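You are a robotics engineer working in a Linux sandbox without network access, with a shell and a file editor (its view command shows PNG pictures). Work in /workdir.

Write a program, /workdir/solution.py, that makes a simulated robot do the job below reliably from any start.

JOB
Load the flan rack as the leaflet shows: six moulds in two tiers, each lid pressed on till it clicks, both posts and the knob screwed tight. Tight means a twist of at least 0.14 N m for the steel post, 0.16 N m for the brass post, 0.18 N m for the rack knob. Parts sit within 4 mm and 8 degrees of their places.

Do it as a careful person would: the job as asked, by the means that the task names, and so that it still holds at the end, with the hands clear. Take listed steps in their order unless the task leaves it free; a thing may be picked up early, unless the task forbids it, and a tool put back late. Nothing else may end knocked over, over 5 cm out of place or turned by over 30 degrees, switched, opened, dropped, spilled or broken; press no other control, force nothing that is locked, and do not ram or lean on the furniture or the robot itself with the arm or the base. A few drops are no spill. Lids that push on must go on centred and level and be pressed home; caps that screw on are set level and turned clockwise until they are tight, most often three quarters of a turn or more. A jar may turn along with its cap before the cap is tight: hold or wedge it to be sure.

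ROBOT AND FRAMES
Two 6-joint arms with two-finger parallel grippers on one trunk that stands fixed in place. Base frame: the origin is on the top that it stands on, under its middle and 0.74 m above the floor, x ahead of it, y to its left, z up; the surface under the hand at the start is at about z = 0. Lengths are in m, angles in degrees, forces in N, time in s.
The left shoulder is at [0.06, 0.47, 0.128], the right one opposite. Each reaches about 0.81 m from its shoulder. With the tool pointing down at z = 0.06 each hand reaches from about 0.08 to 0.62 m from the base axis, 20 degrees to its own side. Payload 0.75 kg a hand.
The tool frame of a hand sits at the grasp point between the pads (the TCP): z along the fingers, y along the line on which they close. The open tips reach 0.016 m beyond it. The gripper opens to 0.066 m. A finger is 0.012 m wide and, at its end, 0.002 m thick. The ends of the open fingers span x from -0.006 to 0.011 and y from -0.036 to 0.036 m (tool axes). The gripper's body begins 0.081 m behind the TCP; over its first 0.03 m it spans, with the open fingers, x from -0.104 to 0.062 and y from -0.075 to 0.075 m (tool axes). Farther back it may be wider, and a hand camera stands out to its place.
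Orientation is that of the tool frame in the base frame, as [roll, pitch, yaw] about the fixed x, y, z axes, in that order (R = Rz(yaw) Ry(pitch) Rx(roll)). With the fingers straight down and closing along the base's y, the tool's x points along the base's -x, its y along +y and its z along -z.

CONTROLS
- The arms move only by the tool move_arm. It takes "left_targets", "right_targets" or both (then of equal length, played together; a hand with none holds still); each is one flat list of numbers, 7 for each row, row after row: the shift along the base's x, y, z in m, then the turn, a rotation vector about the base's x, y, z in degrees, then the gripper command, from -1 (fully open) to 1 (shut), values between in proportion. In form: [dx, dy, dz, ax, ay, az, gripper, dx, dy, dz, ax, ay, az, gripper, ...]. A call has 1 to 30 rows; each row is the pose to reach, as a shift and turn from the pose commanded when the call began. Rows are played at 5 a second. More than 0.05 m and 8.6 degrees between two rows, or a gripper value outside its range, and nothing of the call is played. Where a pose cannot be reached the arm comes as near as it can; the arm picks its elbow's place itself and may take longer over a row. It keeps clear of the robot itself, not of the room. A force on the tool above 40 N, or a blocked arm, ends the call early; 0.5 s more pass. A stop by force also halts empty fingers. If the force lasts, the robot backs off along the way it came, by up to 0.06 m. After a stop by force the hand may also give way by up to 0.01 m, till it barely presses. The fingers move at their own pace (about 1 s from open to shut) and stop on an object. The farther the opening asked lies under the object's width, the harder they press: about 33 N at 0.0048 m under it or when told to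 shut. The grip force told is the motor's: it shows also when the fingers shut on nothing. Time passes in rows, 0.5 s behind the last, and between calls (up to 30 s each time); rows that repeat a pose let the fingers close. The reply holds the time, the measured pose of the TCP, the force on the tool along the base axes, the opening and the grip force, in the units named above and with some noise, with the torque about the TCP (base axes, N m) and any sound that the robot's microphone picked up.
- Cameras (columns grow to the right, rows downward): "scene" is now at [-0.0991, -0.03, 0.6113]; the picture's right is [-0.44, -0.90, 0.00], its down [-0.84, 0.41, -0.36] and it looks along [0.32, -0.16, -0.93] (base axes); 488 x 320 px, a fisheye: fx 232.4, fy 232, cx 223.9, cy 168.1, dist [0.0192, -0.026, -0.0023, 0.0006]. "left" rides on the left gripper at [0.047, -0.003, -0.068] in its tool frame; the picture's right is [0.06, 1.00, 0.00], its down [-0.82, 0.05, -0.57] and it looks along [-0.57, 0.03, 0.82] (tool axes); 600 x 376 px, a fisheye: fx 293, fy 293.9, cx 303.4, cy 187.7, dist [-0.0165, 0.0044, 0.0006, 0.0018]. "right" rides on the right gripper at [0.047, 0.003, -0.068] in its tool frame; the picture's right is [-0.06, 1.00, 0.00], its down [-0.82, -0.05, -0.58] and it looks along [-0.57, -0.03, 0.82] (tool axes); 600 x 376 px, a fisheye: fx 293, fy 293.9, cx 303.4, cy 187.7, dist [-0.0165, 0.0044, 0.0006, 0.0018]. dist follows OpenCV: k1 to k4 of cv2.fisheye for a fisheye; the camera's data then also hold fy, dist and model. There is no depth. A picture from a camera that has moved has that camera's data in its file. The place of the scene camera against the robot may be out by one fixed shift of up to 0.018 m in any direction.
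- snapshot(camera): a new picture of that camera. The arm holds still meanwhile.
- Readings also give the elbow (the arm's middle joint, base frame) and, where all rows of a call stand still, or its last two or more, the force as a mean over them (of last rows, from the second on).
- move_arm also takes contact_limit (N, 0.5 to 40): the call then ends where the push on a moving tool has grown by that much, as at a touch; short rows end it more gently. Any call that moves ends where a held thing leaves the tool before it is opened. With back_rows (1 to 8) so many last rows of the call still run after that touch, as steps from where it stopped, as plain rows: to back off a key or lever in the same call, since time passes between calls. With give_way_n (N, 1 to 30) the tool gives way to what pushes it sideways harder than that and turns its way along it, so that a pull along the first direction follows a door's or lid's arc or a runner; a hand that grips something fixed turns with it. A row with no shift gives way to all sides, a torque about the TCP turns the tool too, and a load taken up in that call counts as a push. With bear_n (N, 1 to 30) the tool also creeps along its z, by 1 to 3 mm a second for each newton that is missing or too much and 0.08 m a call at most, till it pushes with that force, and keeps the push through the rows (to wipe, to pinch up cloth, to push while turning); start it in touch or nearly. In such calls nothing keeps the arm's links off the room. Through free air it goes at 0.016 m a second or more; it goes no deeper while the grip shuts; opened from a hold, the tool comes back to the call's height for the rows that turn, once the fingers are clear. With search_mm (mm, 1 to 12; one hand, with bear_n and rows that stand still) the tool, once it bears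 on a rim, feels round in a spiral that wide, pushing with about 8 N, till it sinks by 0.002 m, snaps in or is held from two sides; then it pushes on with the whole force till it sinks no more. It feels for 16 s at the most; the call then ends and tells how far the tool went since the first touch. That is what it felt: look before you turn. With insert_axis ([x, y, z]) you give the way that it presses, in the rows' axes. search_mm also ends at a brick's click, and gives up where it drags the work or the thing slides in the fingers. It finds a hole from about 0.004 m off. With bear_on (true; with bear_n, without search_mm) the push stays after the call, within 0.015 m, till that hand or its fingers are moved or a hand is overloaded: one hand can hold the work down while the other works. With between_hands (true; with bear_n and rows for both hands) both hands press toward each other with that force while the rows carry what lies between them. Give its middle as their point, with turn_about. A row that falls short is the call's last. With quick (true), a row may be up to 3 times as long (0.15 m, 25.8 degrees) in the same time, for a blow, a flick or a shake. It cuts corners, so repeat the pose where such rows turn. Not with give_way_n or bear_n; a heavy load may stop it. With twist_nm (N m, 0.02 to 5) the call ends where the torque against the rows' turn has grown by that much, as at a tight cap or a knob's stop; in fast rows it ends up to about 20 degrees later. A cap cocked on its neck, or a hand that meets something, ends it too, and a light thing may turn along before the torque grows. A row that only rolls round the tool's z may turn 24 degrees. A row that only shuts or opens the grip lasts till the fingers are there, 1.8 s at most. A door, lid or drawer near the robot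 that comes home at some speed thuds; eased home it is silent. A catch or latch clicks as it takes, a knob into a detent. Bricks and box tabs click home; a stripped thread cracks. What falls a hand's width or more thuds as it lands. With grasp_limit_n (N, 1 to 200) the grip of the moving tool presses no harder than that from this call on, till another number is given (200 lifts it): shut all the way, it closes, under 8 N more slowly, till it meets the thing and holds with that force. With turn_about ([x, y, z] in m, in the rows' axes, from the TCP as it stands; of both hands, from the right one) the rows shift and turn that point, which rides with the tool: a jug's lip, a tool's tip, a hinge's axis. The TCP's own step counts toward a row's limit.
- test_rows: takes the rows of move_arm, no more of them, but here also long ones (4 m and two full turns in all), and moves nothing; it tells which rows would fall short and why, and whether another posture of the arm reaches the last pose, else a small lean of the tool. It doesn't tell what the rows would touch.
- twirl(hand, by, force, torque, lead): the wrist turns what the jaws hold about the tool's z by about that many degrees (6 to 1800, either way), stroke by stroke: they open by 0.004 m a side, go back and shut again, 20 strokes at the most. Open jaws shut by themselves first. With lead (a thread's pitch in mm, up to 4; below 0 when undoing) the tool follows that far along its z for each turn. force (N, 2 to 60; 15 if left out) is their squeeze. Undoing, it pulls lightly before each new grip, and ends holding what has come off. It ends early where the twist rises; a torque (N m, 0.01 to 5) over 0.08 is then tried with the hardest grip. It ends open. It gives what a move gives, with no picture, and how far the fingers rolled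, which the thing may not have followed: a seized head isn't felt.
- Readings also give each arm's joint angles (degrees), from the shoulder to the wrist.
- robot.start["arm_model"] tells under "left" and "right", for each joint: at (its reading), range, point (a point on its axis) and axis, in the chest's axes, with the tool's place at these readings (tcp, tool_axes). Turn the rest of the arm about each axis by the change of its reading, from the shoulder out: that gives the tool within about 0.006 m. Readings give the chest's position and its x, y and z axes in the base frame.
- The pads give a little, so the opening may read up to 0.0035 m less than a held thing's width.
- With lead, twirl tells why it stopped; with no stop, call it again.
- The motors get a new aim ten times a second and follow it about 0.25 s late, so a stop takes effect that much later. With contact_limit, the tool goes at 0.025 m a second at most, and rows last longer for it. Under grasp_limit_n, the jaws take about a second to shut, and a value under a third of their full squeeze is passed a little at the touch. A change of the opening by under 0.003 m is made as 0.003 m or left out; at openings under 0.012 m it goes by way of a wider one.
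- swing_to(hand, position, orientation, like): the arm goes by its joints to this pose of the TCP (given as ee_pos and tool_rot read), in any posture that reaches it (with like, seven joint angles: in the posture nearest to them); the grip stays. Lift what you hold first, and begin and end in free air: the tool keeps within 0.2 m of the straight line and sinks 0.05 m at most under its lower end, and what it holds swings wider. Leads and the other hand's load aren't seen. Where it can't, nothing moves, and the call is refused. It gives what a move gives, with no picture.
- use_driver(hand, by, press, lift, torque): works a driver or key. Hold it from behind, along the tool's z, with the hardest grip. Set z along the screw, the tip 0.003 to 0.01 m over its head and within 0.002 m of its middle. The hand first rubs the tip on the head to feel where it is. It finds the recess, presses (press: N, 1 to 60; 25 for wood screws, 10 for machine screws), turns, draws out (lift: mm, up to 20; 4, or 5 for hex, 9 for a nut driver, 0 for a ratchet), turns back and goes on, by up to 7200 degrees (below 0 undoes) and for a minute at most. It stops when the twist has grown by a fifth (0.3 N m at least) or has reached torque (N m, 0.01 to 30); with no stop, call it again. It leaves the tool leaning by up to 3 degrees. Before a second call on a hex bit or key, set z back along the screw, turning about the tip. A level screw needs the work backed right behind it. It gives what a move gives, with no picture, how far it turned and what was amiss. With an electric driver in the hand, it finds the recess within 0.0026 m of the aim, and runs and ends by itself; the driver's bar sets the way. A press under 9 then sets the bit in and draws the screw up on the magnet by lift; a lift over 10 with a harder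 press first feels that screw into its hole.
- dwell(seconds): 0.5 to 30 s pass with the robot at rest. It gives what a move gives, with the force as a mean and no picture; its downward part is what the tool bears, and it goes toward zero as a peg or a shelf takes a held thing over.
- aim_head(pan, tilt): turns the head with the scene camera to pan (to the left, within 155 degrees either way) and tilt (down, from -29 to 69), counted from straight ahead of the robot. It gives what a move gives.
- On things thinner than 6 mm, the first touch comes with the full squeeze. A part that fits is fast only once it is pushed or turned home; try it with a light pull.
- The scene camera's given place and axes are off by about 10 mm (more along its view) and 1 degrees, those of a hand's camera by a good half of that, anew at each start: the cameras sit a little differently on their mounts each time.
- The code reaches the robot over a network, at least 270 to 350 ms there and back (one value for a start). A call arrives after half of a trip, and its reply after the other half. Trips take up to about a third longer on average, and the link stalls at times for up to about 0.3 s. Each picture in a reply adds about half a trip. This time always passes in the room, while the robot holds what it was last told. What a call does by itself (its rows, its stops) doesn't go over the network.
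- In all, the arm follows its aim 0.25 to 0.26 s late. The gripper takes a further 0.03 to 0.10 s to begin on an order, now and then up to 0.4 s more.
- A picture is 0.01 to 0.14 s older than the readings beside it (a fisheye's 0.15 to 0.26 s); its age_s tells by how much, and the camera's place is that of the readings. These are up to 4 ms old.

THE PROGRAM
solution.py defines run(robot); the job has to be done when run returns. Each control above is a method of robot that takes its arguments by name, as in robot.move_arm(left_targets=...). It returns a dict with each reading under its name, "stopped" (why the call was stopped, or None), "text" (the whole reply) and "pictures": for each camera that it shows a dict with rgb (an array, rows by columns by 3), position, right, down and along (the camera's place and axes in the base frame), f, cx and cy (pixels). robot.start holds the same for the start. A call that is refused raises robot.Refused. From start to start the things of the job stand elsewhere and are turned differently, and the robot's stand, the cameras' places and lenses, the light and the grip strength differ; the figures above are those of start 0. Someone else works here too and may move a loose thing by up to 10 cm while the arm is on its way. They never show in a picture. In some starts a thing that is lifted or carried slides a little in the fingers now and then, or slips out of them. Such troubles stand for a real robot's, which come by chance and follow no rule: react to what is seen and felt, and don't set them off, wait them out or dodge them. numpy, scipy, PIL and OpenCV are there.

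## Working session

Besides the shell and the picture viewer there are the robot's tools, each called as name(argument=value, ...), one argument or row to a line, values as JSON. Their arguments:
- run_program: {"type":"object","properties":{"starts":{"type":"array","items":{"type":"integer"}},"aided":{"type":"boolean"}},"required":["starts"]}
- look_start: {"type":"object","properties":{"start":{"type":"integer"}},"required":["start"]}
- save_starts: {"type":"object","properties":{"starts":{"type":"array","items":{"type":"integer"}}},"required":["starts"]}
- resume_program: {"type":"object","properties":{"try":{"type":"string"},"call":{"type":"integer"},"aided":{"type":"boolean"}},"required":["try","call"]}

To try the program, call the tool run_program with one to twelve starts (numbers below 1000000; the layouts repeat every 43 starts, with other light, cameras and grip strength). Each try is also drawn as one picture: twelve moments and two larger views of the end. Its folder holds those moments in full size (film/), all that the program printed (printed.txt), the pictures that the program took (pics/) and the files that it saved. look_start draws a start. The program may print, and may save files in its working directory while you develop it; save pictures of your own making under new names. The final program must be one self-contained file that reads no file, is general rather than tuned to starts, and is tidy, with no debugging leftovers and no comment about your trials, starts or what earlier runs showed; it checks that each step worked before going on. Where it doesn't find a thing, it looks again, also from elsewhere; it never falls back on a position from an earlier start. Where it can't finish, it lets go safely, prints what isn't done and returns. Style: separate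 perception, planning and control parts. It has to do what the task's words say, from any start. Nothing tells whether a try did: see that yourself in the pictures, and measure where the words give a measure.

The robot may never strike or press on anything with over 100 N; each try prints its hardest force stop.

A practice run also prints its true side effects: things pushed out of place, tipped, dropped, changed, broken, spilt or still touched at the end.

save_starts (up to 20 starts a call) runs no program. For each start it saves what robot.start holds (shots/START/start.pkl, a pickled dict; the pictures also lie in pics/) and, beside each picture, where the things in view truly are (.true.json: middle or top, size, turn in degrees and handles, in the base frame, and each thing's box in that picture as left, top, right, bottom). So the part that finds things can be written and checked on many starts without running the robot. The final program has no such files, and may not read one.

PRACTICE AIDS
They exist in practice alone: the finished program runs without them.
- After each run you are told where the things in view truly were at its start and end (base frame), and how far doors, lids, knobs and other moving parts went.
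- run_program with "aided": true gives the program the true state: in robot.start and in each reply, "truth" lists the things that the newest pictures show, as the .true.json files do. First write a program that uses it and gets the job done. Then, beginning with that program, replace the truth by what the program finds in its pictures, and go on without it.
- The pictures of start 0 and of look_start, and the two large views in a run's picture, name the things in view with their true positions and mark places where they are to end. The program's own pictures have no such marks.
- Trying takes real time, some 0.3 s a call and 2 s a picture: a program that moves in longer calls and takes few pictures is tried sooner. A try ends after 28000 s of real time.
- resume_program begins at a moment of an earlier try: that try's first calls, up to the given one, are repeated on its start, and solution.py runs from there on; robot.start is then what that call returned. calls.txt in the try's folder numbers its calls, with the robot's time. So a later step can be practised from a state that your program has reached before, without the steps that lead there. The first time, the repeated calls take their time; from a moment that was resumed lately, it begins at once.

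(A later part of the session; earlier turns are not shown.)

View /workdir/my/a.png

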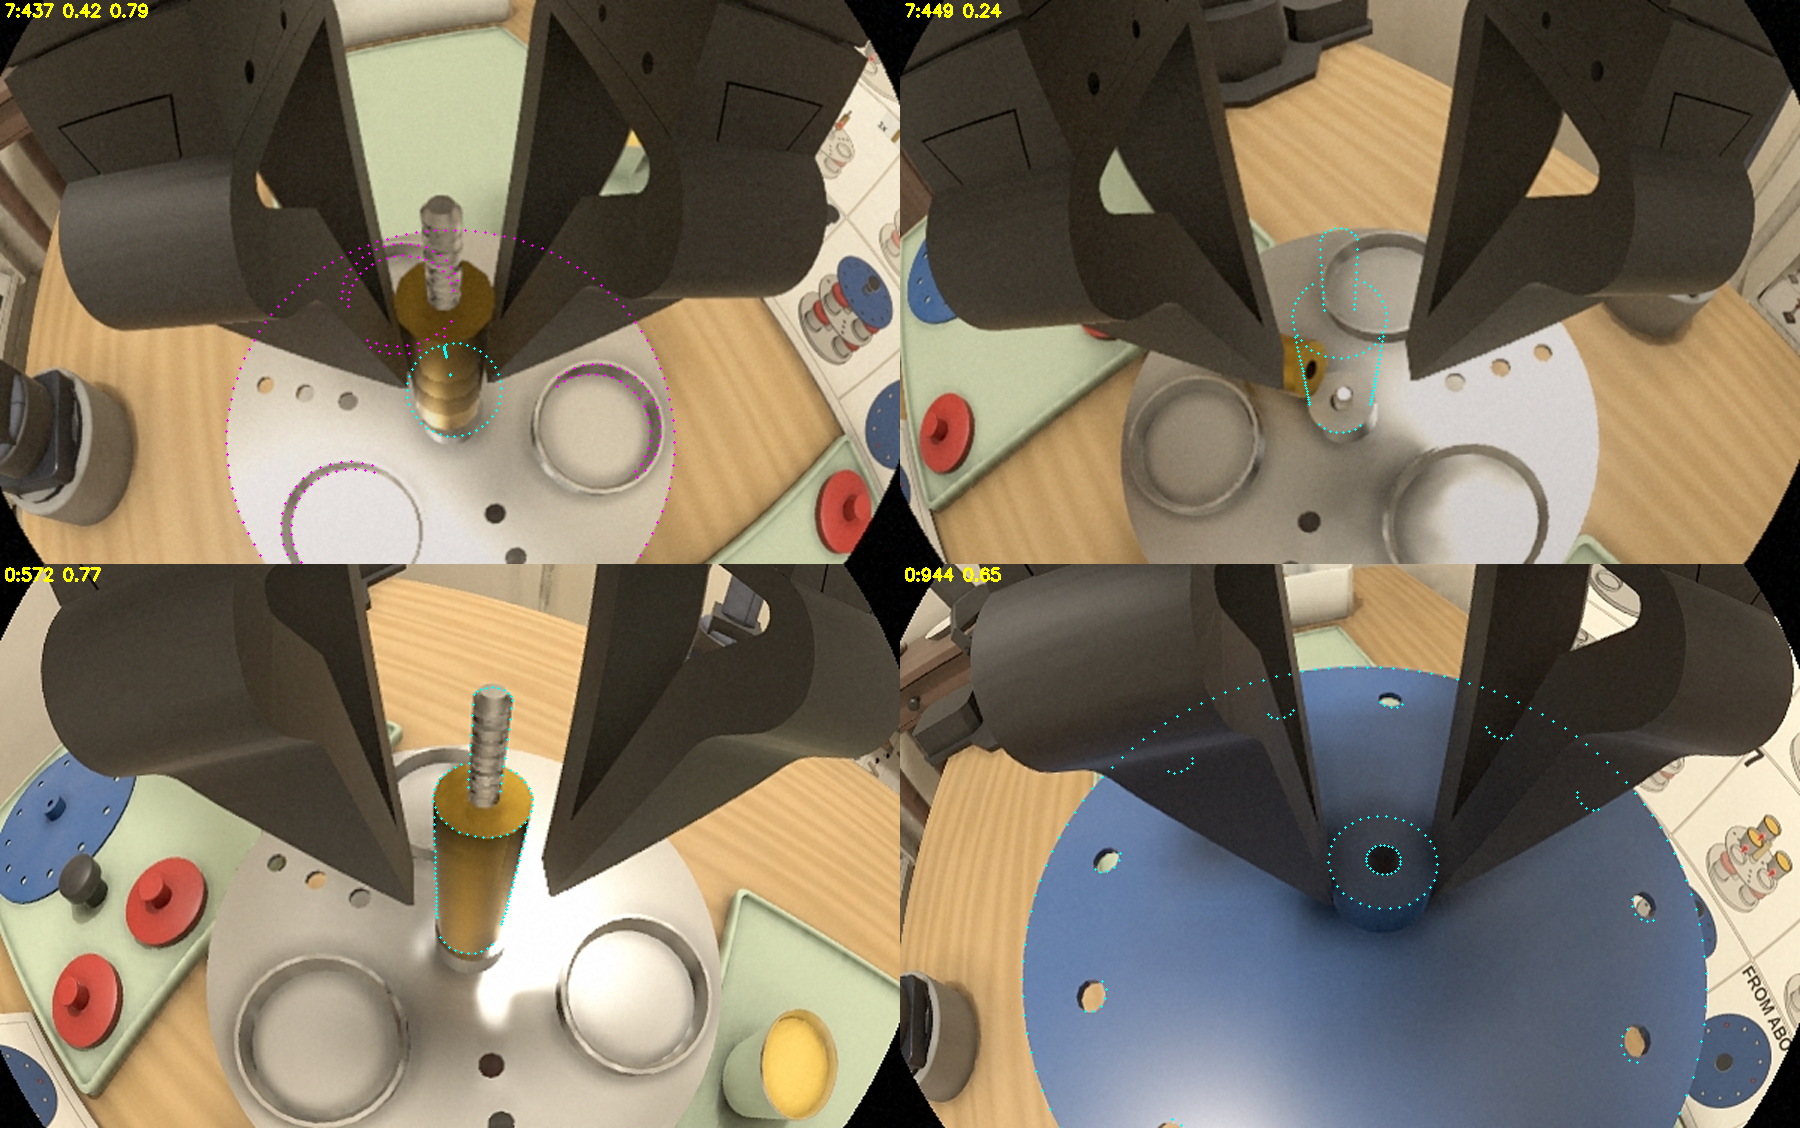

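```bash
cd /workdir && wc -l src/*.py && cat src/a_geometry.py src/b_picture.py
```

```text
  168 src/a_geometry.py
  156 src/b_picture.py
  272 src/c_parts.py
  334 src/d_search.py
  184 src/e_plan.py
  184 src/f_arm.py
  393 src/g_job.py
 1691 total
"""Load the flan rack: two tiers of three lidded moulds, two posts, shelf, cover and knob.

The file has five parts: geometry, perception, planning, control and the job itself.
Poses are 4 x 4 matrices in the robot's base frame; lengths are in m, angles in rad.
"""
from collections import namedtuple
from functools import partial
from itertools import product

import cv2
import numpy as np
from scipy.ndimage import gaussian_filter1d, maximum_filter1d
from scipy.optimize import least_squares
from scipy.spatial.transform import Rotation

# ======================================================================================
# Geometry
# ======================================================================================
MM = 0.001
DEG = np.pi / 180
UP = np.array([0.0, 0.0, 1.0])


class Trouble(Exception):
    """A step did not work."""


def rot(vector):
    return cv2.Rodrigues(np.array(vector, float))[0]


def rotvec(matrix):
    return Rotation.from_matrix(matrix).as_rotvec()


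def pose(position=(0, 0, 0), rotation=None):
    frame = np.eye(4)
    frame[:3, 3] = position
    if rotation is not None:
        frame[:3, :3] = rotation
    return frame


def inverse(frame):
    return pose(-frame[:3, :3].T @ frame[:3, 3], frame[:3, :3].T)


def apply(frame, points):
    return np.asarray(points) @ frame[:3, :3].T + frame[:3, 3]


def nudged(frame, step):
    """The frame shifted by step[:3] and turned about its own origin by step[3:]."""
    return pose(frame[:3, 3] + step[:3], rot(step[3:]) @ frame[:3, :3])


def step_between(start, end):
    return np.r_[end[:3, 3] - start[:3, 3], rotvec(end[:3, :3] @ start[:3, :3].T)]


def raised(frame, height):
    return pose(frame[:3, 3] + height * UP, frame[:3, :3])


def upright(position, yaw=0.0):
    return pose(position, rot(yaw * UP))


def yaw_of(frame):
    return np.arctan2(frame[1, 0] - frame[0, 1], frame[0, 0] + frame[1, 1])


def tilt_of(frame):
    return np.arccos(np.clip(frame[2, 2], -1, 1))


def wrap(angle, period=2 * np.pi):
    return (angle + period / 2) % period - period / 2


def heading(angle):
    return np.stack([np.cos(angle), np.sin(angle), 0 * angle], -1)


def flat_distance(a, b):
    return np.hypot(a[0] - b[0], a[1] - b[1])


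def span(half, step):
    count = int(round(half / step))
    return np.arange(-count, count + 1) * step


def turned(frame, yaw):
    """The frame turned about its own z."""
    return frame @ upright((0, 0, 0), yaw)


def tool_rotation(yaw, lean=0.0):
    """Fingers down, the camera looking toward yaw, the tips leaning that way by lean."""
    return rot(yaw * UP) @ rot([0, -lean, 0]) @ np.diag([-1.0, 1.0, -1.0])


def tool_yaw(tool):
    return yaw_of(tool[:3, :3] @ tool_rotation(0))


class Kinematics:
    """The six moving joints of one arm, from the robot's own arm model.

    swing and spin tell which way the first joint turns about the vertical, and the last about the tool's z.
    """

    JOINTS = [0, 1, 3, 4, 5, 6]
    STRAIGHTEST = 14 * DEG

    def __init__(self, model, chest):
        def pick(key):
            return np.array(model[key], float)[self.JOINTS]
        self.home = pick('at') * DEG
        self.points = pick('point') + chest
        self.axes = pick('axis') / np.linalg.norm(pick('axis'), axis=1)[:, None]
        self.low, self.high = pick('range').T * DEG
        axes = Rotation.from_matrix(np.array(model['tool_axes']).T).as_matrix()
        self.tool = pose(np.array(model['tcp']) + chest, axes)
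        self.axes[5] = axes[:, 2] * np.sign(self.axes[5] @ axes[:, 2])
        self.points[5] = self.tool[:3, 3]
        self.shoulder = self.points[1]
        self.swing, self.spin = np.sign(self.axes[0, 2]), np.sign(self.axes[5] @ axes[:, 2])
        self.wrist = np.r_[apply(inverse(self.tool), self.points[4]), 1]
        self.longest = self.stretch(self.forward(np.r_[self.home[:2], self.STRAIGHTEST, self.home[3:]]))

    def chain(self, q):
        """The tool's pose and its Jacobian."""
        turn, shift, points, axes = np.eye(3), np.zeros(3), [], []
        for axis, point, angle in zip(self.axes, self.points, q - self.home):
            points.append(turn @ point + shift)
            axes.append(turn @ axis)
            turn = turn @ rot(axis * angle)
            shift = points[-1] - turn @ point
        tool = pose(shift, turn) @ self.tool
        return tool, np.vstack([np.cross(axes, tool[:3, 3] - points).T, np.array(axes).T])

    def forward(self, q):
        return self.chain(q)[0]

    def stretch(self, tools):
        """How far from the shoulder the wrist is at these tool poses."""
        return np.linalg.norm((tools @ self.wrist)[..., :3] - self.shoulder, axis=-1)

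    def azimuth(self, point):
        return np.arctan2(point[1] - self.shoulder[1], point[0] - self.shoulder[0])

    def roll(self, tool):
        """How far the camera looks away from the direction in which the arm reaches."""
        return wrap(tool_yaw(tool) - self.azimuth(tool @ self.wrist))

    def solve(self, target, seed):
        """Joint angles near the seed that give this pose, or None."""
        q = np.array(seed, float)
        for _ in range(25):
            tool, jacobian = self.chain(q)
            error = step_between(tool, target)
            if np.abs(error).max() < 1e-6:
                return q
            change = np.linalg.solve(jacobian.T @ jacobian + 1e-7 * np.eye(6), jacobian.T @ error)
            q += change * min(1.0, 0.5 / np.abs(change).max())
        return None


# ======================================================================================
# Perception: pictures and edge fitting
# ======================================================================================
Edges = namedtuple('Edges', 'points along outward channel sign strength')
Fit = namedtuple('Fit', 'pose support matches spread')


class Picture:
    """A fisheye picture with the pose of its camera (x right, y down, z along the view)."""

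    def __init__(self, data, camera=None, joints=None, gap=None):
        self.camera, self.joints, self.gap = camera, joints, gap
        self.rgb = data['rgb'].astype(np.float32)
        self.focal = np.array([data['f'], data.get('fy', data['f'])])
        self.centre = np.array([data['cx'], data['cy']])
        self.dist = np.array(data['dist'], float)
        axes = np.array([data['right'], data['down'], data['along']], float).T
        self.pose = pose(data['position'], Rotation.from_matrix(axes).as_matrix())
        self.channels = {}
        self.hidden = np.zeros(self.rgb.shape[:2], np.float32)

    def pixels(self, points):
        """Pixels of points given in the camera's frame."""
        radius = np.maximum(np.hypot(points[..., 0], points[..., 1]), 1e-9)
        angle = np.arctan2(radius, points[..., 2])
        bent = angle * (1 + angle ** 2 * np.polyval(self.dist[::-1], np.minimum(angle, 1.4) ** 2))
        return points[..., :2] * (bent / radius)[..., None] * self.focal + self.centre

    def project(self, points):
        return self.pixels(apply(inverse(self.pose), points))

    def channel(self, name):
        if name not in self.channels:
            red, green, blue = self.rgb.transpose(2, 0, 1)
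            total = red + green + blue + 30
            self.channels[name] = {
                'colour': lambda: self.rgb,
                'light': lambda: total / 300,
                'shade': lambda: np.log(total),
                'red': lambda: 3 * (red - green) / total,
                'yellow': lambda: (6 * green - red - 5 * blue) / total,
                'warm': lambda: 3 * (red - blue) / total,
            }[name]()
        return self.channels[name]

    def softened(self, name):
        if (name, 'soft') not in self.channels:
            self.channels[name, 'soft'] = cv2.GaussianBlur(self.channel(name), (0, 0), 1.1)
        return self.channels[name, 'soft']

    def sample(self, image, pixels):
        grid = pixels.reshape(-1, pixels.shape[-2], 2).astype(np.float32)
        values = cv2.remap(image, grid[..., 0], grid[..., 1], cv2.INTER_LINEAR,
                           borderMode=cv2.BORDER_REPLICATE)
        return values.reshape(pixels.shape[:-1] + image.shape[2:])

    def shows(self, pixels):
        """Which pixels lie inside the lens's image and are not behind the fingers."""
        height, width = self.hidden.shape
        inside = np.all((pixels > 3) & (pixels < [width - 4, height - 4]), axis=-1)
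        inside &= np.linalg.norm((pixels - self.centre) / self.focal, axis=-1) < 1.04
        return inside & (self.sample(self.hidden, pixels) < 0.01)

    def find_edges(self, frame, edges, reach):
        """Search across each model edge; gives the pixels found, their normals and masks."""
        local = inverse(self.pose) @ frame
        at = self.pixels(apply(local, edges.points))
        along = self.pixels(apply(local, edges.points + 1e-4 * edges.along)) - at
        along /= np.linalg.norm(along, axis=1)[:, None] + 1e-12
        normal = along[:, ::-1] * [1, -1]
        outward = self.pixels(apply(local, edges.points + 1e-4 * edges.outward)) - at
        normal *= np.where((outward * normal).sum(1) < 0, -1, 1)[:, None]
        offsets = np.arange(-reach - 2, reach + 2.01, 0.5)
        grid = at[:, None] + offsets[None, :, None] * normal[:, None]
        image = self.channel(edges.channel)
        profile = sum(self.sample(image, grid + side * along[:, None])
                      for side in (-1.5, -0.5, 0.5, 1.5)) / 4
        slope = 2 * gaussian_filter1d(profile, 1.6, axis=1, order=1, mode='nearest')
        if edges.channel == 'colour':
            slope = np.linalg.norm(slope, axis=2) / (profile.mean((1, 2))[:, None] + 10)
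        slope = slope * edges.sign if edges.sign else np.abs(slope)
        merit = slope * np.exp(-0.5 * (offsets / (1.2 * reach)) ** 2)
        best = merit[:, 4:-4].argmax(1) + 4
        before, peak, after = (slope[np.arange(len(at)), best + k] for k in (-1, 0, 1))
        fine = np.clip(0.5 * (before - after) / (before - 2 * peak + after - 1e-12), -0.5, 0.5)
        found = at + (offsets[best] + 0.5 * fine)[:, None] * normal
        visible = self.shows(at)
        good = (peak >= np.maximum(before, after)) & (peak > edges.strength)
        return found, normal, visible & good & self.shows(found), visible


def circle_edges(radius, height, channel, sign, strength, count=72, centre=(0, 0)):
    outward = heading(np.arange(count) * 2 * np.pi / count)
    points = radius * outward + [centre[0], centre[1], height]
    return Edges(points, np.cross(UP, outward), outward, channel, sign, strength)


def line_edges(start, end, outward, channel, sign, strength, count=12, margin=0.1):
    start, end = np.array(start, float), np.array(end, float)
    points = start + np.linspace(margin, 1 - margin, count)[:, None] * (end - start)
    along = np.tile((end - start) / np.linalg.norm(end - start), (count, 1))
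    return Edges(points, along, np.tile(outward, (count, 1)), channel, sign, strength)


def only(edges, keep):
    return edges._replace(points=edges.points[keep], along=edges.along[keep],
                          outward=edges.outward[keep])


def facing(edges, eye):
    """How squarely each edge's outward side faces the eye, seen from above (tangent of the angle)."""
    sight = eye - edges.points
    return (sight * edges.outward).sum(1) / np.maximum(np.abs(sight[:, 2]), 1e-6)


def fit_edges(picture, model, guess, sigma, reaches, covered=None):
    """Fit a pose so that the model's edges lie on those in the picture.

    model(eye) lists the edges seen from a point in the model's frame; sigma is how far the
    pose may lie from the guess; covered(points) tells which points other parts hide.
    """
    step, to_camera = np.zeros(6), inverse(picture.pose)
    for reach in reaches:
        frame = nudged(guess, step)
        matches, visible = [], 0
        for edges in model(apply(inverse(frame), picture.pose[:3, 3])):
            if covered is not None and len(edges.points):
                edges = only(edges, ~covered(apply(frame, edges.points)))
            if len(edges.points):
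                found, normal, good, shown = picture.find_edges(frame, edges, reach)
                matches.append(np.hstack([edges.points, found, normal])[good])
                visible += shown.sum()
        if sum(map(len, matches)) < 8:
            return Fit(guess, 0.0, 0, sigma)
        points, found, normal = np.split(np.vstack(matches), [3, 5], axis=1)

        def misses(change):
            seen = picture.pixels(apply(to_camera @ nudged(guess, change), points))
            return ((seen - found) * normal).sum(1)

        for scale in np.maximum(reach * np.array([0.6, 0.35, 0.2, 0.12, 0.12]), 0.35):
            miss = misses(step)
            slopes = np.array([misses(step + 1e-6 * unit) - miss for unit in np.eye(6)]).T / 1e-6
            weight = 1 / (1 + (miss / scale) ** 2) / max(scale, 0.6) ** 2
            information = slopes.T @ (slopes * weight[:, None])
            step = step - np.linalg.solve(information + np.diag(sigma ** -2.0),
                                          slopes.T @ (weight * miss) + step / sigma ** 2)
    close = (np.abs(misses(step)) < 0.9).sum()
    spread = np.sqrt(np.diag(np.linalg.inv(information + np.diag(sigma ** -2.0))))
    return Fit(nudged(guess, step), close / max(visible, 1), close, spread)


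def sigmas(flat, height, tilt, turn=1e-6):
    return np.array([flat, flat, height, tilt, tilt, turn], float)
```

```bash
cd /workdir && cat src/c_parts.py
```

```text
# ======================================================================================
# Perception: the parts (each in its own frame, with the origin in the middle of its foot)
# ======================================================================================
PLATE_RADIUS = 90 * MM
RING_CIRCLE, HOLE_CIRCLE = 56 * MM, 70 * MM
BASE_TOP = 14 * MM
SHEET = 2 * MM
HUB_TOP = 14 * MM
STEEL_BODY, BRASS_BODY, STUD = 68 * MM, 57 * MM, 24 * MM
MOULD_TOP = 42 * MM
TRAY_FLOOR = 6 * MM
FULL_GAP = 66 * MM
TRUNK_RADIUS = 50 * MM


def arc(radius, height, eye, low=-np.inf, high=np.inf, channel='colour', sign=1, strength=0.03,
        count=48, centre=(0, 0)):
    """That part of a circle whose outside faces the eye by between low and high."""
    edges = circle_edges(radius, height, channel, sign, strength, count, centre)
    faces = facing(edges, eye)
    return only(edges, (faces > low) & (faces < high))


def flanks(radius, low, high, eye, count=12):
    """The two outlines of an upright cylinder."""
    spread = np.arccos(min(radius / np.hypot(eye[0], eye[1]), 1.0))
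    sides = heading(np.arctan2(eye[1], eye[0]) + np.array([spread, -spread]))
    return [line_edges(radius * side + low * UP, radius * side + high * UP, side, 'colour', 1, 0.025,
                       count) for side in sides]


def ring_centres(top):
    return RING_CIRCLE * heading(np.arange(3) * 120 * DEG) + top * UP


def ring_edges(top, eye):
    walls = ((23.1, 0, -np.inf, -0.1, -1), (24.5, 6.8, -np.inf, -0.1, 1),
             (26, 0, 0.3, np.inf, 1), (26, 6.8, 0.3, np.inf, -1))
    return [arc(radius * MM, top + height * MM, eye, low, high, 'shade', sign, 0.03, 40, centre)
            for centre in ring_centres(top) for radius, height, low, high, sign in walls]


def hub_edges(eye):
    return [arc(11 * MM, HUB_TOP, eye, strength=0.02, count=36),
            arc(3.5 * MM, HUB_TOP, eye, count=24)]


def base_edges(eye):
    return [arc(PLATE_RADIUS, BASE_TOP, eye, channel='warm', strength=0.02, count=120)
            ] + ring_edges(BASE_TOP, eye)


def ringed_edges(eye):
    return [arc(PLATE_RADIUS, SHEET, eye, count=120)] + ring_edges(SHEET, eye)


def shelf_edges(eye):
    return ringed_edges(eye) + hub_edges(eye)


def hubbed_edges(eye):
    return [arc(PLATE_RADIUS, SHEET, eye, count=120)] + hub_edges(eye)


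def cover_edges(eye):
    holes = [arc(4.2 * MM, SHEET, eye, low=0, channel='warm', sign=-1, strength=0.04, count=12, centre=centre)
             for centre in HOLE_CIRCLE * heading(np.arange(12) * 30 * DEG)]
    return [arc(PLATE_RADIUS, SHEET, eye, channel='warm', strength=0.04, count=120)] + hub_edges(eye) + holes


def mould_edges(eye):
    return [arc(26.8 * MM, MOULD_TOP, eye, count=72), arc(24.7 * MM, 35.8 * MM, eye, high=-0.2, count=72),
            arc(22 * MM, 0, eye, low=0.3)]


def lid_edges(eye):
    return [arc(29.8 * MM, 6 * MM, eye, high=0, channel='red', sign=-1, count=72),
            arc(29.8 * MM, 0, eye, low=0.02, channel='red', sign=-1, count=72),
            arc(8.6 * MM, 20.7 * MM, eye, channel='shade', sign=0, strength=0.02, count=30)]


def post_edges(body, eye):
    shoulder = arc(9.5 * MM, body, eye, count=40)
    stud = [(np.eye(4), 3 * MM, body, body + STUD)]
    return ([only(shoulder, ~behind(eye, shoulder.points, stud)), arc(9.5 * MM, 0, eye, low=0.15, count=30),
             arc(3 * MM, body + STUD - MM, eye, high=-0.1, count=20)]
            + flanks(9.5 * MM, 0, body, eye, 20) + flanks(3 * MM, body, body + STUD, eye, 10))


def knob_edges(eye):
    return [arc(15.9 * MM, 28 * MM, eye, high=0.45, channel='shade', count=60)]


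class Kind:
    """A sort of part. Sizes are given in mm and degrees.

    solids are its cylinders (radius, from, to) and period the turn after which it looks the same.
    It is gripped where it is width wide, with the finger tips at the height tips, with squeeze N
    and the hand leaning by lean at most. It first meets its seat at the height entry over it, and
    sinks to the height rest; the next part sits on it at the height bears. twist is the torque
    in N m at which it is tight, if it is screwed on.
    """

    def __init__(self, name, solids, edges, period=0, width=0, tips=0, squeeze=0, lean=0, entry=0, rest=0,
                 bears=0, twist=0):
        self.name, self.edges, self.squeeze, self.twist = name, edges, squeeze, twist
        self.solids = [tuple(size * MM for size in solid) for solid in solids]
        self.width, self.tips, self.entry, self.rest, self.bears = np.array([width, tips, entry, rest, bears]) * MM
        self.period, self.lean = period * DEG, lean * DEG
        self.radius, self.height = max(solid[0] for solid in self.solids), self.solids[-1][2]
        self.opening = min(self.width + 18 * MM, FULL_GAP)
        self.clear = self.height - self.tips + 8 * MM


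RINGED = Kind('ringed plate', [(90, 0, 2)], ringed_edges, period=120)
HUBBED = Kind('plate with a hub', [(90, 0, 2)], hubbed_edges)
BASE = Kind('base', [(90, 0, 14), (3, 14, 26)], base_edges, period=120, bears=14)
SHELF = Kind('shelf', [(90, 0, 2), (11, 2, 14)], shelf_edges, period=120,
             width=22, tips=4, squeeze=30, lean=32, entry=24, bears=14)
COVER = Kind('cover', [(90, 0, 2), (11, 2, 14)], cover_edges, period=30,
             width=22, tips=4, squeeze=30, lean=32, entry=24, bears=14)
MOULD = Kind('mould', [(24, 0, 20), (27, 20, 42)], mould_edges,
             width=51, tips=22, squeeze=15, lean=16, entry=7, bears=36.8)
LID = Kind('lid', [(30, 0, 7), (8.7, 7, 21)], lid_edges,
           width=16, tips=9.5, squeeze=25, lean=16, entry=5, rest=2)
STEEL = Kind('steel post', [(9.5, 0, 68), (3, 68, 92)], partial(post_edges, STEEL_BODY),
             width=19, tips=48, squeeze=30, lean=12, entry=12, rest=5.5, bears=68, twist=0.14)
BRASS = Kind('brass post', [(9.5, 0, 57), (3, 57, 81)], partial(post_edges, BRASS_BODY),
             width=19, tips=36, squeeze=30, lean=12, entry=10, rest=5, bears=57, twist=0.16)
KNOB = Kind('knob', [(11, 0, 19), (16.5, 19, 29)], knob_edges,
            width=32, tips=14, squeeze=20, lean=16, entry=10, rest=5, twist=0.18)
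STOCK = {COVER: 1, SHELF: 1, MOULD: 6, LID: 6, BRASS: 1, KNOB: 1, STEEL: 1}


class Thing:
    """A part and where it was last seen; it is staged once one hand has put it ready for the other."""

    def __init__(self, of_kind, at):
        self.kind, self.pose, self.staged = of_kind, at, False

    @property
    def position(self):
        return self.pose[:3, 3]

    def solids(self):
        return [(self.pose,) + solid for solid in self.kind.solids]


class Rack:
    """The base and the parts that have been put on it, in their order."""

    def __init__(self, base):
        self.base, self.parts, self.level = base, [base], base.position[2]

    def level_pose(self):
        return upright([*self.base.position[:2], self.level], yaw_of(self.base.pose))

    def move_to(self, base_pose):
        for part in self.parts[1:]:
            part.pose = base_pose @ inverse(self.base.pose) @ part.pose
        self.base.pose = base_pose

    def bears(self, thing):
        return flat_distance(thing.position, self.base.position) < PLATE_RADIUS

    def tier(self):
        """The uppermost plate and what stands on it, in the base's frame."""
        tier = self.parts[max(k for k, part in enumerate(self.parts) if part.kind.period):]
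        return [Thing(part.kind, inverse(self.base.pose) @ part.pose) for part in tier]

    def seat(self, kind):
        """Where the next part belongs, in the base's frame. Of the free rings the farthest comes first."""
        tier = self.tier()
        if kind is MOULD:
            rings = [tier[0].pose @ pose(centre) for centre in ring_centres(tier[0].kind.solids[0][2])]
            free = [ring for ring in rings if all(flat_distance(ring[:3, 3], part.position) > 20 * MM for part in tier)]
            return max(free, key=lambda ring: (self.base.pose @ ring)[0, 3])
        under = tier[-3] if kind is LID else tier[0] if kind.twist else next(p for p in tier if p.kind.twist)
        return pose(under.position + under.kind.bears * UP)

    def edges(self, eye):
        """The edges that show of the uppermost tier, in the base's frame."""
        tier, groups = self.tier(), {}
        for part in tier:
            others = solids_of(other for other in tier[1:] if other is not part)
            for edges in part.kind.edges(apply(inverse(part.pose), eye)):
                points, turn = apply(part.pose, edges.points), part.pose[:3, :3].T
                rows = np.hstack([points, edges.along @ turn, edges.outward @ turn])
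                groups.setdefault(edges[3:], []).append(rows[~behind(eye, points, others)])
        return [Edges(*np.split(np.vstack(rows), 3, axis=1), *look) for look, rows in groups.items()]


def solids_of(things):
    return [solid for thing in things for solid in thing.solids()]


def behind(eye, points, solids, margin=1.2 * MM):
    """Which points have one of the cylinders between them and the eye."""
    hidden = np.zeros(len(points), bool)
    for frame, radius, low, high in solids:
        start = apply(inverse(frame), eye)
        sight = apply(inverse(frame), points) - start
        crossings = (np.array([[low], [high]]) - start[2]) / np.where(sight[:, 2] == 0, 1e-9, sight[:, 2])
        enter, leave = np.clip(np.sort(crossings, axis=0), 0, 0.998)
        nearest = np.clip(-sight[:, :2] @ start[:2] / ((sight[:, :2] ** 2).sum(1) + 1e-12), enter, leave)
        miss = np.linalg.norm(start[:2] + nearest[:, None] * sight[:, :2], axis=1)
        hidden |= (leave > enter) & (miss < radius + margin)
    return hidden


# ======================================================================================
# Perception: the robot's own fingers
# ======================================================================================
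TIP = np.array([2.5, 0, 16]) * MM


def finger_corners(gap, side, heights):
    """The four corners of a finger's cross-section, at these heights over its tip (tool frame)."""
    front, back = -1.42 * MM - 0.36 * heights, 8.53 * MM + 0.192 * heights
    inner, outer = gap / 2 + 0.1 * heights, gap / 2 + 1.68 * MM + 0.46 * heights
    return np.array([np.c_[x, side * y, TIP[2] - heights]
                     for x, y in ((front, inner), (back, inner), (back, outer), (front, outer))])


def finger_edges(gap):
    edges = []
    for side in (1, -1):
        front, back, outer, _ = finger_corners(gap, side, np.array([0, 25, 40]) * MM)
        edges += [line_edges(back[0], front[0], [0, -side, 0], 'light', 1, 0.04, 10, 0.2),
                  line_edges(front[0], front[2], [0, -side, 0], 'light', 1, 0.04, 20, 0.06),
                  line_edges(outer[0], outer[1], [1, side, 0], 'light', 1, 0.04, 16, 0.06)]
    return edges


def hide_fingers(picture, tool, gap):
    mask = np.zeros(picture.hidden.shape, np.uint8)
    for side in (1, -1):
        outline = picture.project(apply(tool, finger_corners(gap, side, np.arange(0, 73, 8) * MM)))
        for k in range(outline.shape[1] - 1):
            hull = cv2.convexHull(outline[:, k:k + 2].reshape(-1, 2).round().astype(np.int32))
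            cv2.fillConvexPoly(mask, hull, 1)
    picture.hidden = cv2.dilate(mask, np.ones((9, 9), np.uint8)).astype(np.float32)


def locate_fingers(picture, tool):
    picture.hidden[:] = 0
    edges = finger_edges(picture.gap)
    points, outward = (np.vstack([e[field] for e in edges]) for field in (0, 2))
    steps = np.arange(-15, 15.1, 1.5) * MM
    shifts = np.stack(np.meshgrid(steps, steps, steps), -1).reshape(-1, 1, 3)
    outside, inside = (picture.sample(picture.channel('shade'),
                                      picture.project(apply(tool, points + shifts + side * outward)))
                       for side in (1.2 * MM, -1.2 * MM))
    best = shifts[np.clip(outside - inside, -1, 1).sum(1).argmax(), 0]
    return fit_edges(picture, lambda eye: edges, tool @ pose(best),
                     sigmas(10 * MM, 10 * MM, 0.7 * DEG, 0.7 * DEG), (6, 4, 2, 2))


def finger_mount(pictures, kin, offsets):
    """The camera's pose in the frame of the fingers, from a picture that shows them well."""
    best, mount = 0.5, None
    for picture in pictures:
        fit = locate_fingers(picture, kin.forward(picture.joints + offsets))
        if fit.support > best:
            best, mount = fit.support, inverse(fit.pose) @ picture.pose
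        if best > 0.93:
            break
    if mount is None:
        raise Trouble('the fingers do not show')
    return mount
```

```bash
cd /workdir && cat src/d_search.py
```

```text
# ======================================================================================
# Perception: locating a part whose place is roughly known
# ======================================================================================
def edge_contrast(picture, edges, frames):
    """For each of many trial frames, how much of an edge shows at each model point (0 to 1)."""
    local = inverse(picture.pose) @ frames
    at = picture.pixels(edges.points @ local[:, :3, :3].transpose(0, 2, 1) + local[:, None, :3, 3])
    middle = local[len(local) // 2]
    along, outward = (picture.pixels(apply(middle, edges.points + 1e-4 * way))
                      - picture.pixels(apply(middle, edges.points)) for way in (edges.along, edges.outward))
    normal = along[:, ::-1] * [1, -1] / (np.linalg.norm(along, axis=1)[:, None] + 1e-12)
    normal *= np.where((outward * normal).sum(1) < 0, -1.5, 1.5)[:, None]
    image = picture.softened(edges.channel)
    outside, inside = picture.sample(image, at + normal), picture.sample(image, at - normal)
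    slope = (outside - inside) / 3
    if edges.channel == 'colour':
        slope = np.linalg.norm(slope, axis=-1) / ((outside + inside).mean(-1) / 2 + 10)
    slope = slope * edges.sign if edges.sign else np.abs(slope)
    return np.tanh(np.maximum(slope, 0) / (2 * edges.strength)) * picture.shows(at)


def best_frame(picture, model, frames, blockers=(), favour=1.0):
    """That one of the trial frames in which the model's edges show best."""
    middle, eye = frames[len(frames) // 2], picture.pose[:3, 3]
    score = np.zeros(len(frames))
    for edges in model(apply(inverse(middle), eye)):
        edges = only(edges, ~behind(eye, apply(middle, edges.points), blockers))
        if len(edges.points):
            score += edge_contrast(picture, edges, frames).sum(1)
    return frames[(score * favour).argmax()]


def shifted_frames(frame, *ranges):
    """The frame at every point of a grid of shifts along the base's axes."""
    shifts = np.stack(np.meshgrid(*ranges, indexing='ij'), -1).reshape(-1, 3)
    frames = np.tile(frame, (len(shifts), 1, 1))
    frames[:, :3, 3] += shifts
    return frames


def locate(picture, model, guess, sigma, blockers=(), reaches=(4, 3, 2, 2)):
    eye = picture.pose[:3, 3]
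    return fit_edges(picture, model, guess, sigma, reaches, lambda points: behind(eye, points, blockers))


def with_pattern(picture, kind, frame):
    """The plate's frame, turned so that its rings or holes lie on those in the picture."""
    yaws, top = span(kind.period / 2, DEG), kind.solids[0][2]
    pattern = heading(yaws[:, None] + np.arange(0, 2 * np.pi - 1e-6, kind.period))[:, :, None]
    around = heading(np.arange(40) * 9 * DEG)

    def circle(channel, centres, radius):
        pixels = picture.project(apply(frame, centres + radius * MM * around))
        return np.where(picture.shows(pixels), picture.sample(picture.channel(channel), pixels), np.nan)

    if kind is COVER:
        hole, sheet = (circle('warm', HOLE_CIRCLE * pattern + top * UP, radius) for radius in (2, 8))
        contrast = np.clip(hole - sheet, -0.5, 0.5)
    else:
        inside, wall, outside = (circle('shade', RING_CIRCLE * pattern + (top + 3.4 * MM) * UP, radius)
                                 for radius in (18, 24.2, 31))
        contrast = np.clip(np.minimum(inside, outside) - wall, -0.2, 0.2)
    return turned(frame, yaws[np.nansum(contrast, axis=(1, 2)).argmax()])


def sight(picture, kind, guess, blockers=(), tilt=0.4 * DEG):
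    """Locate a part that stands within a few millimetres of the guess."""
    flat = span(6 * MM, MM)
    guess = best_frame(picture, kind.edges, shifted_frames(guess, flat, flat, span(4.5 * MM, 1.5 * MM)), blockers)
    if kind.period:
        return locate(picture, kind.edges, with_pattern(picture, kind, guess),
                      sigmas(3 * MM, 2 * MM, tilt, 3 * DEG), blockers)
    return locate(picture, kind.edges, guess, sigmas(3 * MM, 2 * MM, tilt), blockers)


def sight_held(picture, kind, tool, hold):
    """Locate a part in the fingers, where it may have slid, tipped or turned."""
    slips = np.array(list(product(span(9 * MM, MM), span(9 * MM, MM), span(21 * DEG, 3 * DEG))))
    pads = TIP - [0, 0, 6 * MM]
    changes = np.tile(np.eye(4), (len(slips), 1, 1))
    changes[:, :3, :3] = Rotation.from_rotvec(slips[:, 2:] * [0, 1, 0]).as_matrix()
    changes[:, :3, 3] = pads - changes[:, :3, :3] @ pads + slips[:, [0, 0, 1]] * [1, 0, 1]
    favour = 1 - 0.08 * np.linalg.norm(slips / slips.max(0), axis=1)
    guess = best_frame(picture, (HUBBED if kind.period else kind).edges, tool @ changes @ hold, favour=favour)
    if kind.period:
        return locate(picture, kind.edges, with_pattern(picture, kind, guess), sigmas(3 * MM, 3 * MM, 3 * DEG, 3 * DEG))
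    return locate(picture, kind.edges, guess, sigmas(2 * MM, 2 * MM, 2 * DEG))


def sight_rack(picture, rack, blockers=(), guess=None):
    """Locate the base by all that shows of the rack."""
    guess, flat = rack.level_pose() if guess is None else guess, span(7 * MM, 1.2 * MM)
    guess = best_frame(picture, rack.edges, shifted_frames(guess, flat, flat, [0]), blockers)
    return locate(picture, rack.edges, guess, sigmas(4 * MM, 3 * MM, 0.5 * DEG, 3 * DEG), blockers, (8, 4, 3, 2, 2))


def search_rack(picture, rack):
    """Locate the base of a rack that may have been pushed aside and turned."""
    fit = sight_rack(picture, rack)
    if fit.support > 0.6:
        return fit
    flat = span(0.11, 3 * MM)
    guess = best_frame(picture, rack.edges, shifted_frames(rack.level_pose(), flat, flat, [0]))
    guess = best_frame(picture, rack.edges, np.array([turned(guess, yaw) for yaw in span(58 * DEG, 2 * DEG)]))
    return max(fit, sight_rack(picture, rack, guess=guess), key=lambda fit: fit.support)


# ======================================================================================
# Perception: searching the table
# ======================================================================================
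class Grid:
    """Places on the table, rows along x and columns along y."""

    STEP = 2 * MM

    def __init__(self, low, high):
        xs, ys = (np.arange(a, b, self.STEP) for a, b in zip(low[:2], high))
        self.points = np.stack(np.meshgrid(xs, ys, [0.0], indexing='ij'), -1)[:, :, 0]
        self.shape = self.points.shape[:2]

    def distances(self, centre):
        return np.hypot(self.points[..., 0] - centre[0], self.points[..., 1] - centre[1])

    def view(self, picture, channel, height):
        """The picture redrawn on the level plane at this height, and where it shows that plane."""
        pixels, eye = picture.project(self.points + height * UP), picture.pose[:3, 3]
        steep = self.distances(eye) < 1.7 * (eye[2] - height)
        return picture.sample(picture.channel(channel), pixels), picture.shows(pixels) & steep


TABLE = Grid((-0.1, -0.7), (0.72, 0.7))

# From above, each part shows discs (heights, radii in mm) that differ from what lies around them.
Look = namedtuple('Look', 'channel contrast heights inside outside')
LOOKS = {
    RINGED: Look('yellow', -0.15, [5], 80, 100),
    BASE: Look('yellow', -0.15, [14], 80, 100),
    SHELF: Look('yellow', -0.15, [2], 80, 100),
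    COVER: Look('warm', -0.6, [2], 80, 100),
    MOULD: Look('yellow', 0.3, [41], 20, 32),
    LID: Look('red', 0.6, [5], 24, 36),
    KNOB: Look('shade', -0.6, [22], 8, 26),
    STEEL: Look('yellow', -0.12, [69], 4, 16),
    BRASS: Look('yellow', 0.25, [12, 32, 52], 3, 17),
}


def likeness(pictures, kind, grid, level=TRAY_FLOOR / 2):
    """For each place, how much it looks as if such a part stood there (up to 1)."""
    look = LOOKS[kind]
    total, weight = np.zeros((2,) + grid.shape, np.float32)
    pad = int(look.outside * MM / grid.STEP) + 2

    def shifted(image, radius, angle):
        row, column = pad + np.round(radius * MM / grid.STEP * heading(angle)[:2]).astype(int)
        return image[row:row + grid.shape[0], column:column + grid.shape[1]]

    for picture, height in product(pictures, look.heights):
        values, seen = grid.view(picture, look.channel, level + height * MM)
        values, seen = (np.pad(image, pad) for image in (cv2.GaussianBlur(values, (0, 0), 1.1) / look.contrast, seen))
        for angle in np.arange(8) * np.pi / 8:
            places = [(radius, angle + half) for half in (0, np.pi) for radius in (look.inside, look.outside)]
            a, beside_a, b, beside_b = (shifted(values, *place) for place in places)
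            shown = np.all([shifted(seen, *place) for place in places], axis=0)
            total += shown * np.tanh(np.minimum(a - beside_a, b - beside_b))
            weight += shown
    return total / (weight + 2 * len(look.heights))


def peaks(score, grid, spacing, count, least):
    """The best places on a score map, at least spacing apart."""
    score, found = score.copy(), []
    while len(found) < count and score.max() > least:
        found.append(grid.points[np.unravel_index(score.argmax(), grid.shape)])
        score[grid.distances(found[-1]) < spacing] = least
    return found


def likeliest_place(picture, kind, near, within):
    """The place near the given one that looks most like such a part, or None."""
    half = within + LOOKS[kind].outside * MM
    grid = Grid(near - half, near + half)
    places = peaks(likeness([picture], kind, grid, near[2]) * (grid.distances(near) < within), grid, 0, 1, 0.15)
    return places[0] + near[2] * UP if places else None


def sight_plate(picture, kind, near, yaw=0.0):
    """Locate a plate from a rough place, with a camera whose tilt may be off."""
    def rim(eye):
        return kind.edges(eye)[:1]

    place = likeliest_place(picture, kind, near, 0.07)
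    guess = upright(near if place is None else place, yaw)
    guess = best_frame(picture, rim, shifted_frames(guess, *[span(12 * MM, 2 * MM)] * 3))
    guess = locate(picture, rim, guess, sigmas(10 * MM, 10 * MM, 4 * DEG), reaches=(8, 6, 4, 3)).pose
    return locate(picture, kind.edges, with_pattern(picture, kind, guess),
                  sigmas(10 * MM, 10 * MM, 4 * DEG, 4 * DEG), reaches=(6, 4, 3, 2, 2))


def best_sighting(pictures, place, sighting):
    """The best fit that sighting(picture) gives in those pictures that show most around the place."""
    around = place + 70 * MM * heading(np.arange(24) * 15 * DEG)
    pictures = sorted(pictures, key=lambda picture: flat_distance(picture.pose[:3, 3], place)
                      - picture.shows(picture.project(around)).mean())
    return max(map(sighting, pictures[:3]), key=lambda fit: fit.support * fit.matches)


def find_plates(pictures):
    """Rough places of the base and the shelf: the two ringed plates, the base nearer the middle."""
    fits, around = [], 50 * MM * heading(np.arange(12) * 30 * DEG)
    for picture in pictures:
        for place in peaks(likeness([picture], RINGED, TABLE), TABLE, 0.15, 3, 0.35):
            is_blue = np.median(picture.sample(picture.channel('warm'), picture.project(place + around))) < -0.15
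            if not is_blue:
                fits.append(sight_plate(picture, RINGED, place + TRAY_FLOOR * UP))
    places = []
    for fit in sorted(fits, key=lambda fit: -fit.support):
        if fit.support > 0.5 and all(flat_distance(fit.pose[:3, 3], place) > 0.15 for place in places):
            places.append(fit.pose[:3, 3] * [1, 1, 0])
    if len(places) < 2:
        raise Trouble('the base and the shelf are not both in view')
    return sorted(places[:2], key=lambda place: abs(place[1]))


def hide_things(pictures, things):
    around = heading(np.arange(24) * 15 * DEG)
    for picture, (frame, radius, low, high) in product(pictures, solids_of(things)):
        rims = np.vstack([(radius + 3 * MM) * around + height * UP for height in (low, high)])
        hull = cv2.convexHull(picture.project(apply(frame, rims)).round().astype(np.int32))
        cv2.fillConvexPoly(picture.hidden, hull, 1)


def depth_in(mask):
    return cv2.distanceTransform(mask.astype(np.uint8), cv2.DIST_L2, 5) * Grid.STEP


def grown(mask, distance):
    """The mask widened by this distance; narrowed if it is negative."""
    return depth_in(~mask) <= distance if distance > 0 else depth_in(mask) > -distance


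class Ground:
    """What covers the table: bare wood, trays, or something foreign that has to be kept clear of."""

    def __init__(self, pictures, things):
        seen_by, floor_by, tray_by = np.zeros((3,) + TABLE.shape)
        for camera in {picture.camera for picture in pictures}:
            views = [(*TABLE.view(picture, 'yellow', 3 * MM), TABLE.view(picture, 'red', 3 * MM)[0])
                     for picture in pictures if picture.camera == camera]
            colours = np.vstack([np.c_[yellow[seen], red[seen]] for yellow, seen, red in views])
            wood = np.median(colours[(colours[:, 0] > 0.38) & (colours[:, 1] > 0.14)], axis=0)
            for yellow, seen, red in views:
                floor = seen & (cv2.blur(yellow, (3, 3)) > wood[0] - 0.2)
                seen_by += seen
                floor_by += floor
                tray_by += floor & (cv2.blur(red, (3, 3)) < wood[1] - 0.17)
        floor = floor_by > 0.4 * seen_by
        tray = floor & (tray_by > 0.5 * floor_by)
        covered = [TABLE.distances(thing.position) < thing.kind.radius + 10 * MM for thing in things]
        labels = cv2.connectedComponents(grown(np.any([floor] + covered, axis=0), -6 * MM).astype(np.uint8))[1]
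        self.table = grown(grown(labels == 1 + np.bincount(labels.ravel())[1:].argmax(), 31 * MM), -25 * MM)
        self.tray = grown(grown(tray, -4 * MM), 4 * MM) & self.table
        self.wood = floor & self.table & ~tray
        self.foreign = grown(grown((seen_by > 0) & ~self.table, -10 * MM), 10 * MM)

    def level(self, place, radius):
        """The height of what a part stands on, judged by what lies around it."""
        around = np.abs(TABLE.distances(place) - radius - 15 * MM) < 5 * MM
        return TRAY_FLOOR if self.tray[around].sum() > self.wood[around].sum() else 0.0


def take_stock(pictures, known):
    """Find the ground and the loose parts, other than those that are known."""
    hide_things(pictures, known)
    free = TABLE.distances((0, 0)) > TRUNK_RADIUS + 20 * MM
    found, ground = [], None
    for kind, count in STOCK.items():
        if kind.twist and ground is None:
            ground = Ground(pictures, known + found)
            free &= grown(ground.table, -8 * MM)
        count -= sum(thing.kind is kind for thing in known)
        places = peaks(likeness(pictures, kind, TABLE) * free, TABLE, 1.8 * kind.radius, count, 0.35) if count else []
        things = [Thing(kind, upright(place + TRAY_FLOOR / 2 * UP)) for place in places]
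        for thing in things if kind.period else ():
            fit = best_sighting(pictures, thing.position, partial(sight_plate, kind=kind, near=thing.position))
            thing.pose = turned(thing.pose, yaw_of(fit.pose))
        hide_things(pictures, things)
        found += things
    for thing in found:
        thing.pose[2, 3] = ground.level(thing.position, thing.kind.radius)
    return ground, found


# ======================================================================================
# Perception: the errors in the arms' readings
# ======================================================================================
def solve_calibration(kin, mount, sightings, height):
    """Joint offsets and camera mount that make several sightings of one plate agree.

    A sighting is the joints' readings and the camera's pose in the plate's frame. Also gives
    the plate's pose.
    """
    first = kin.forward(sightings[0][0]) @ mount @ inverse(sightings[0][1])
    plate = upright([*first[:2, 3], height], yaw_of(first))
    aligned = []
    for q, camera in sightings:
        turn = yaw_of(kin.forward(q) @ mount @ inverse(camera)) - yaw_of(plate)
        aligned.append((q, upright((0, 0, 0), turn - wrap(turn, BASE.period)) @ camera))
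    noise = sigmas(0.3 * MM, 0.3 * MM, 0.1 * DEG, 0.1 * DEG)
    prior = np.r_[np.array([0.6, 0.6, 0.6, 2, 2, 2]) * DEG, [0.2 * MM] * 3, np.array([0.15, 0.4, 0.15]) * DEG,
                  sigmas(30 * MM, MM, 1e-5, 1)]

    def misses(scaled):
        x = scaled * prior
        return np.concatenate([step_between(kin.forward(q + x[:6]) @ nudged(mount, x[6:12]),
                                            nudged(plate, x[12:]) @ camera) / noise
                               for q, camera in aligned] + [scaled])

    result = least_squares(misses, np.zeros(18))
    if np.sqrt(np.mean(result.fun ** 2)) > 2.5:
        raise Trouble('the views of a plate do not agree')
    x = result.x * prior
    return x[:6], nudged(mount, x[6:12]), nudged(plate, x[12:])


def shoulder_errors(shoulders, sightings):
    """The turn of each arm about its shoulder that brings their sightings of the base together."""
    slopes = np.array([[*np.cross(UP, seen[:3, 3] - shoulder)[:2], 1] for shoulder, seen in zip(shoulders, sightings)])
    miss = np.r_[(sightings[1] - sightings[0])[:2, 3], wrap(yaw_of(sightings[1]) - yaw_of(sightings[0]), BASE.period)]
    noise = np.array([2 * MM, 2 * MM, 0.6 * DEG])
    system = np.vstack([slopes.T * [1, -1] / noise[:, None], np.eye(2) / (1.5 * DEG)])
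    return np.linalg.lstsq(system, np.r_[miss / noise, 0, 0], rcond=None)[0]
```

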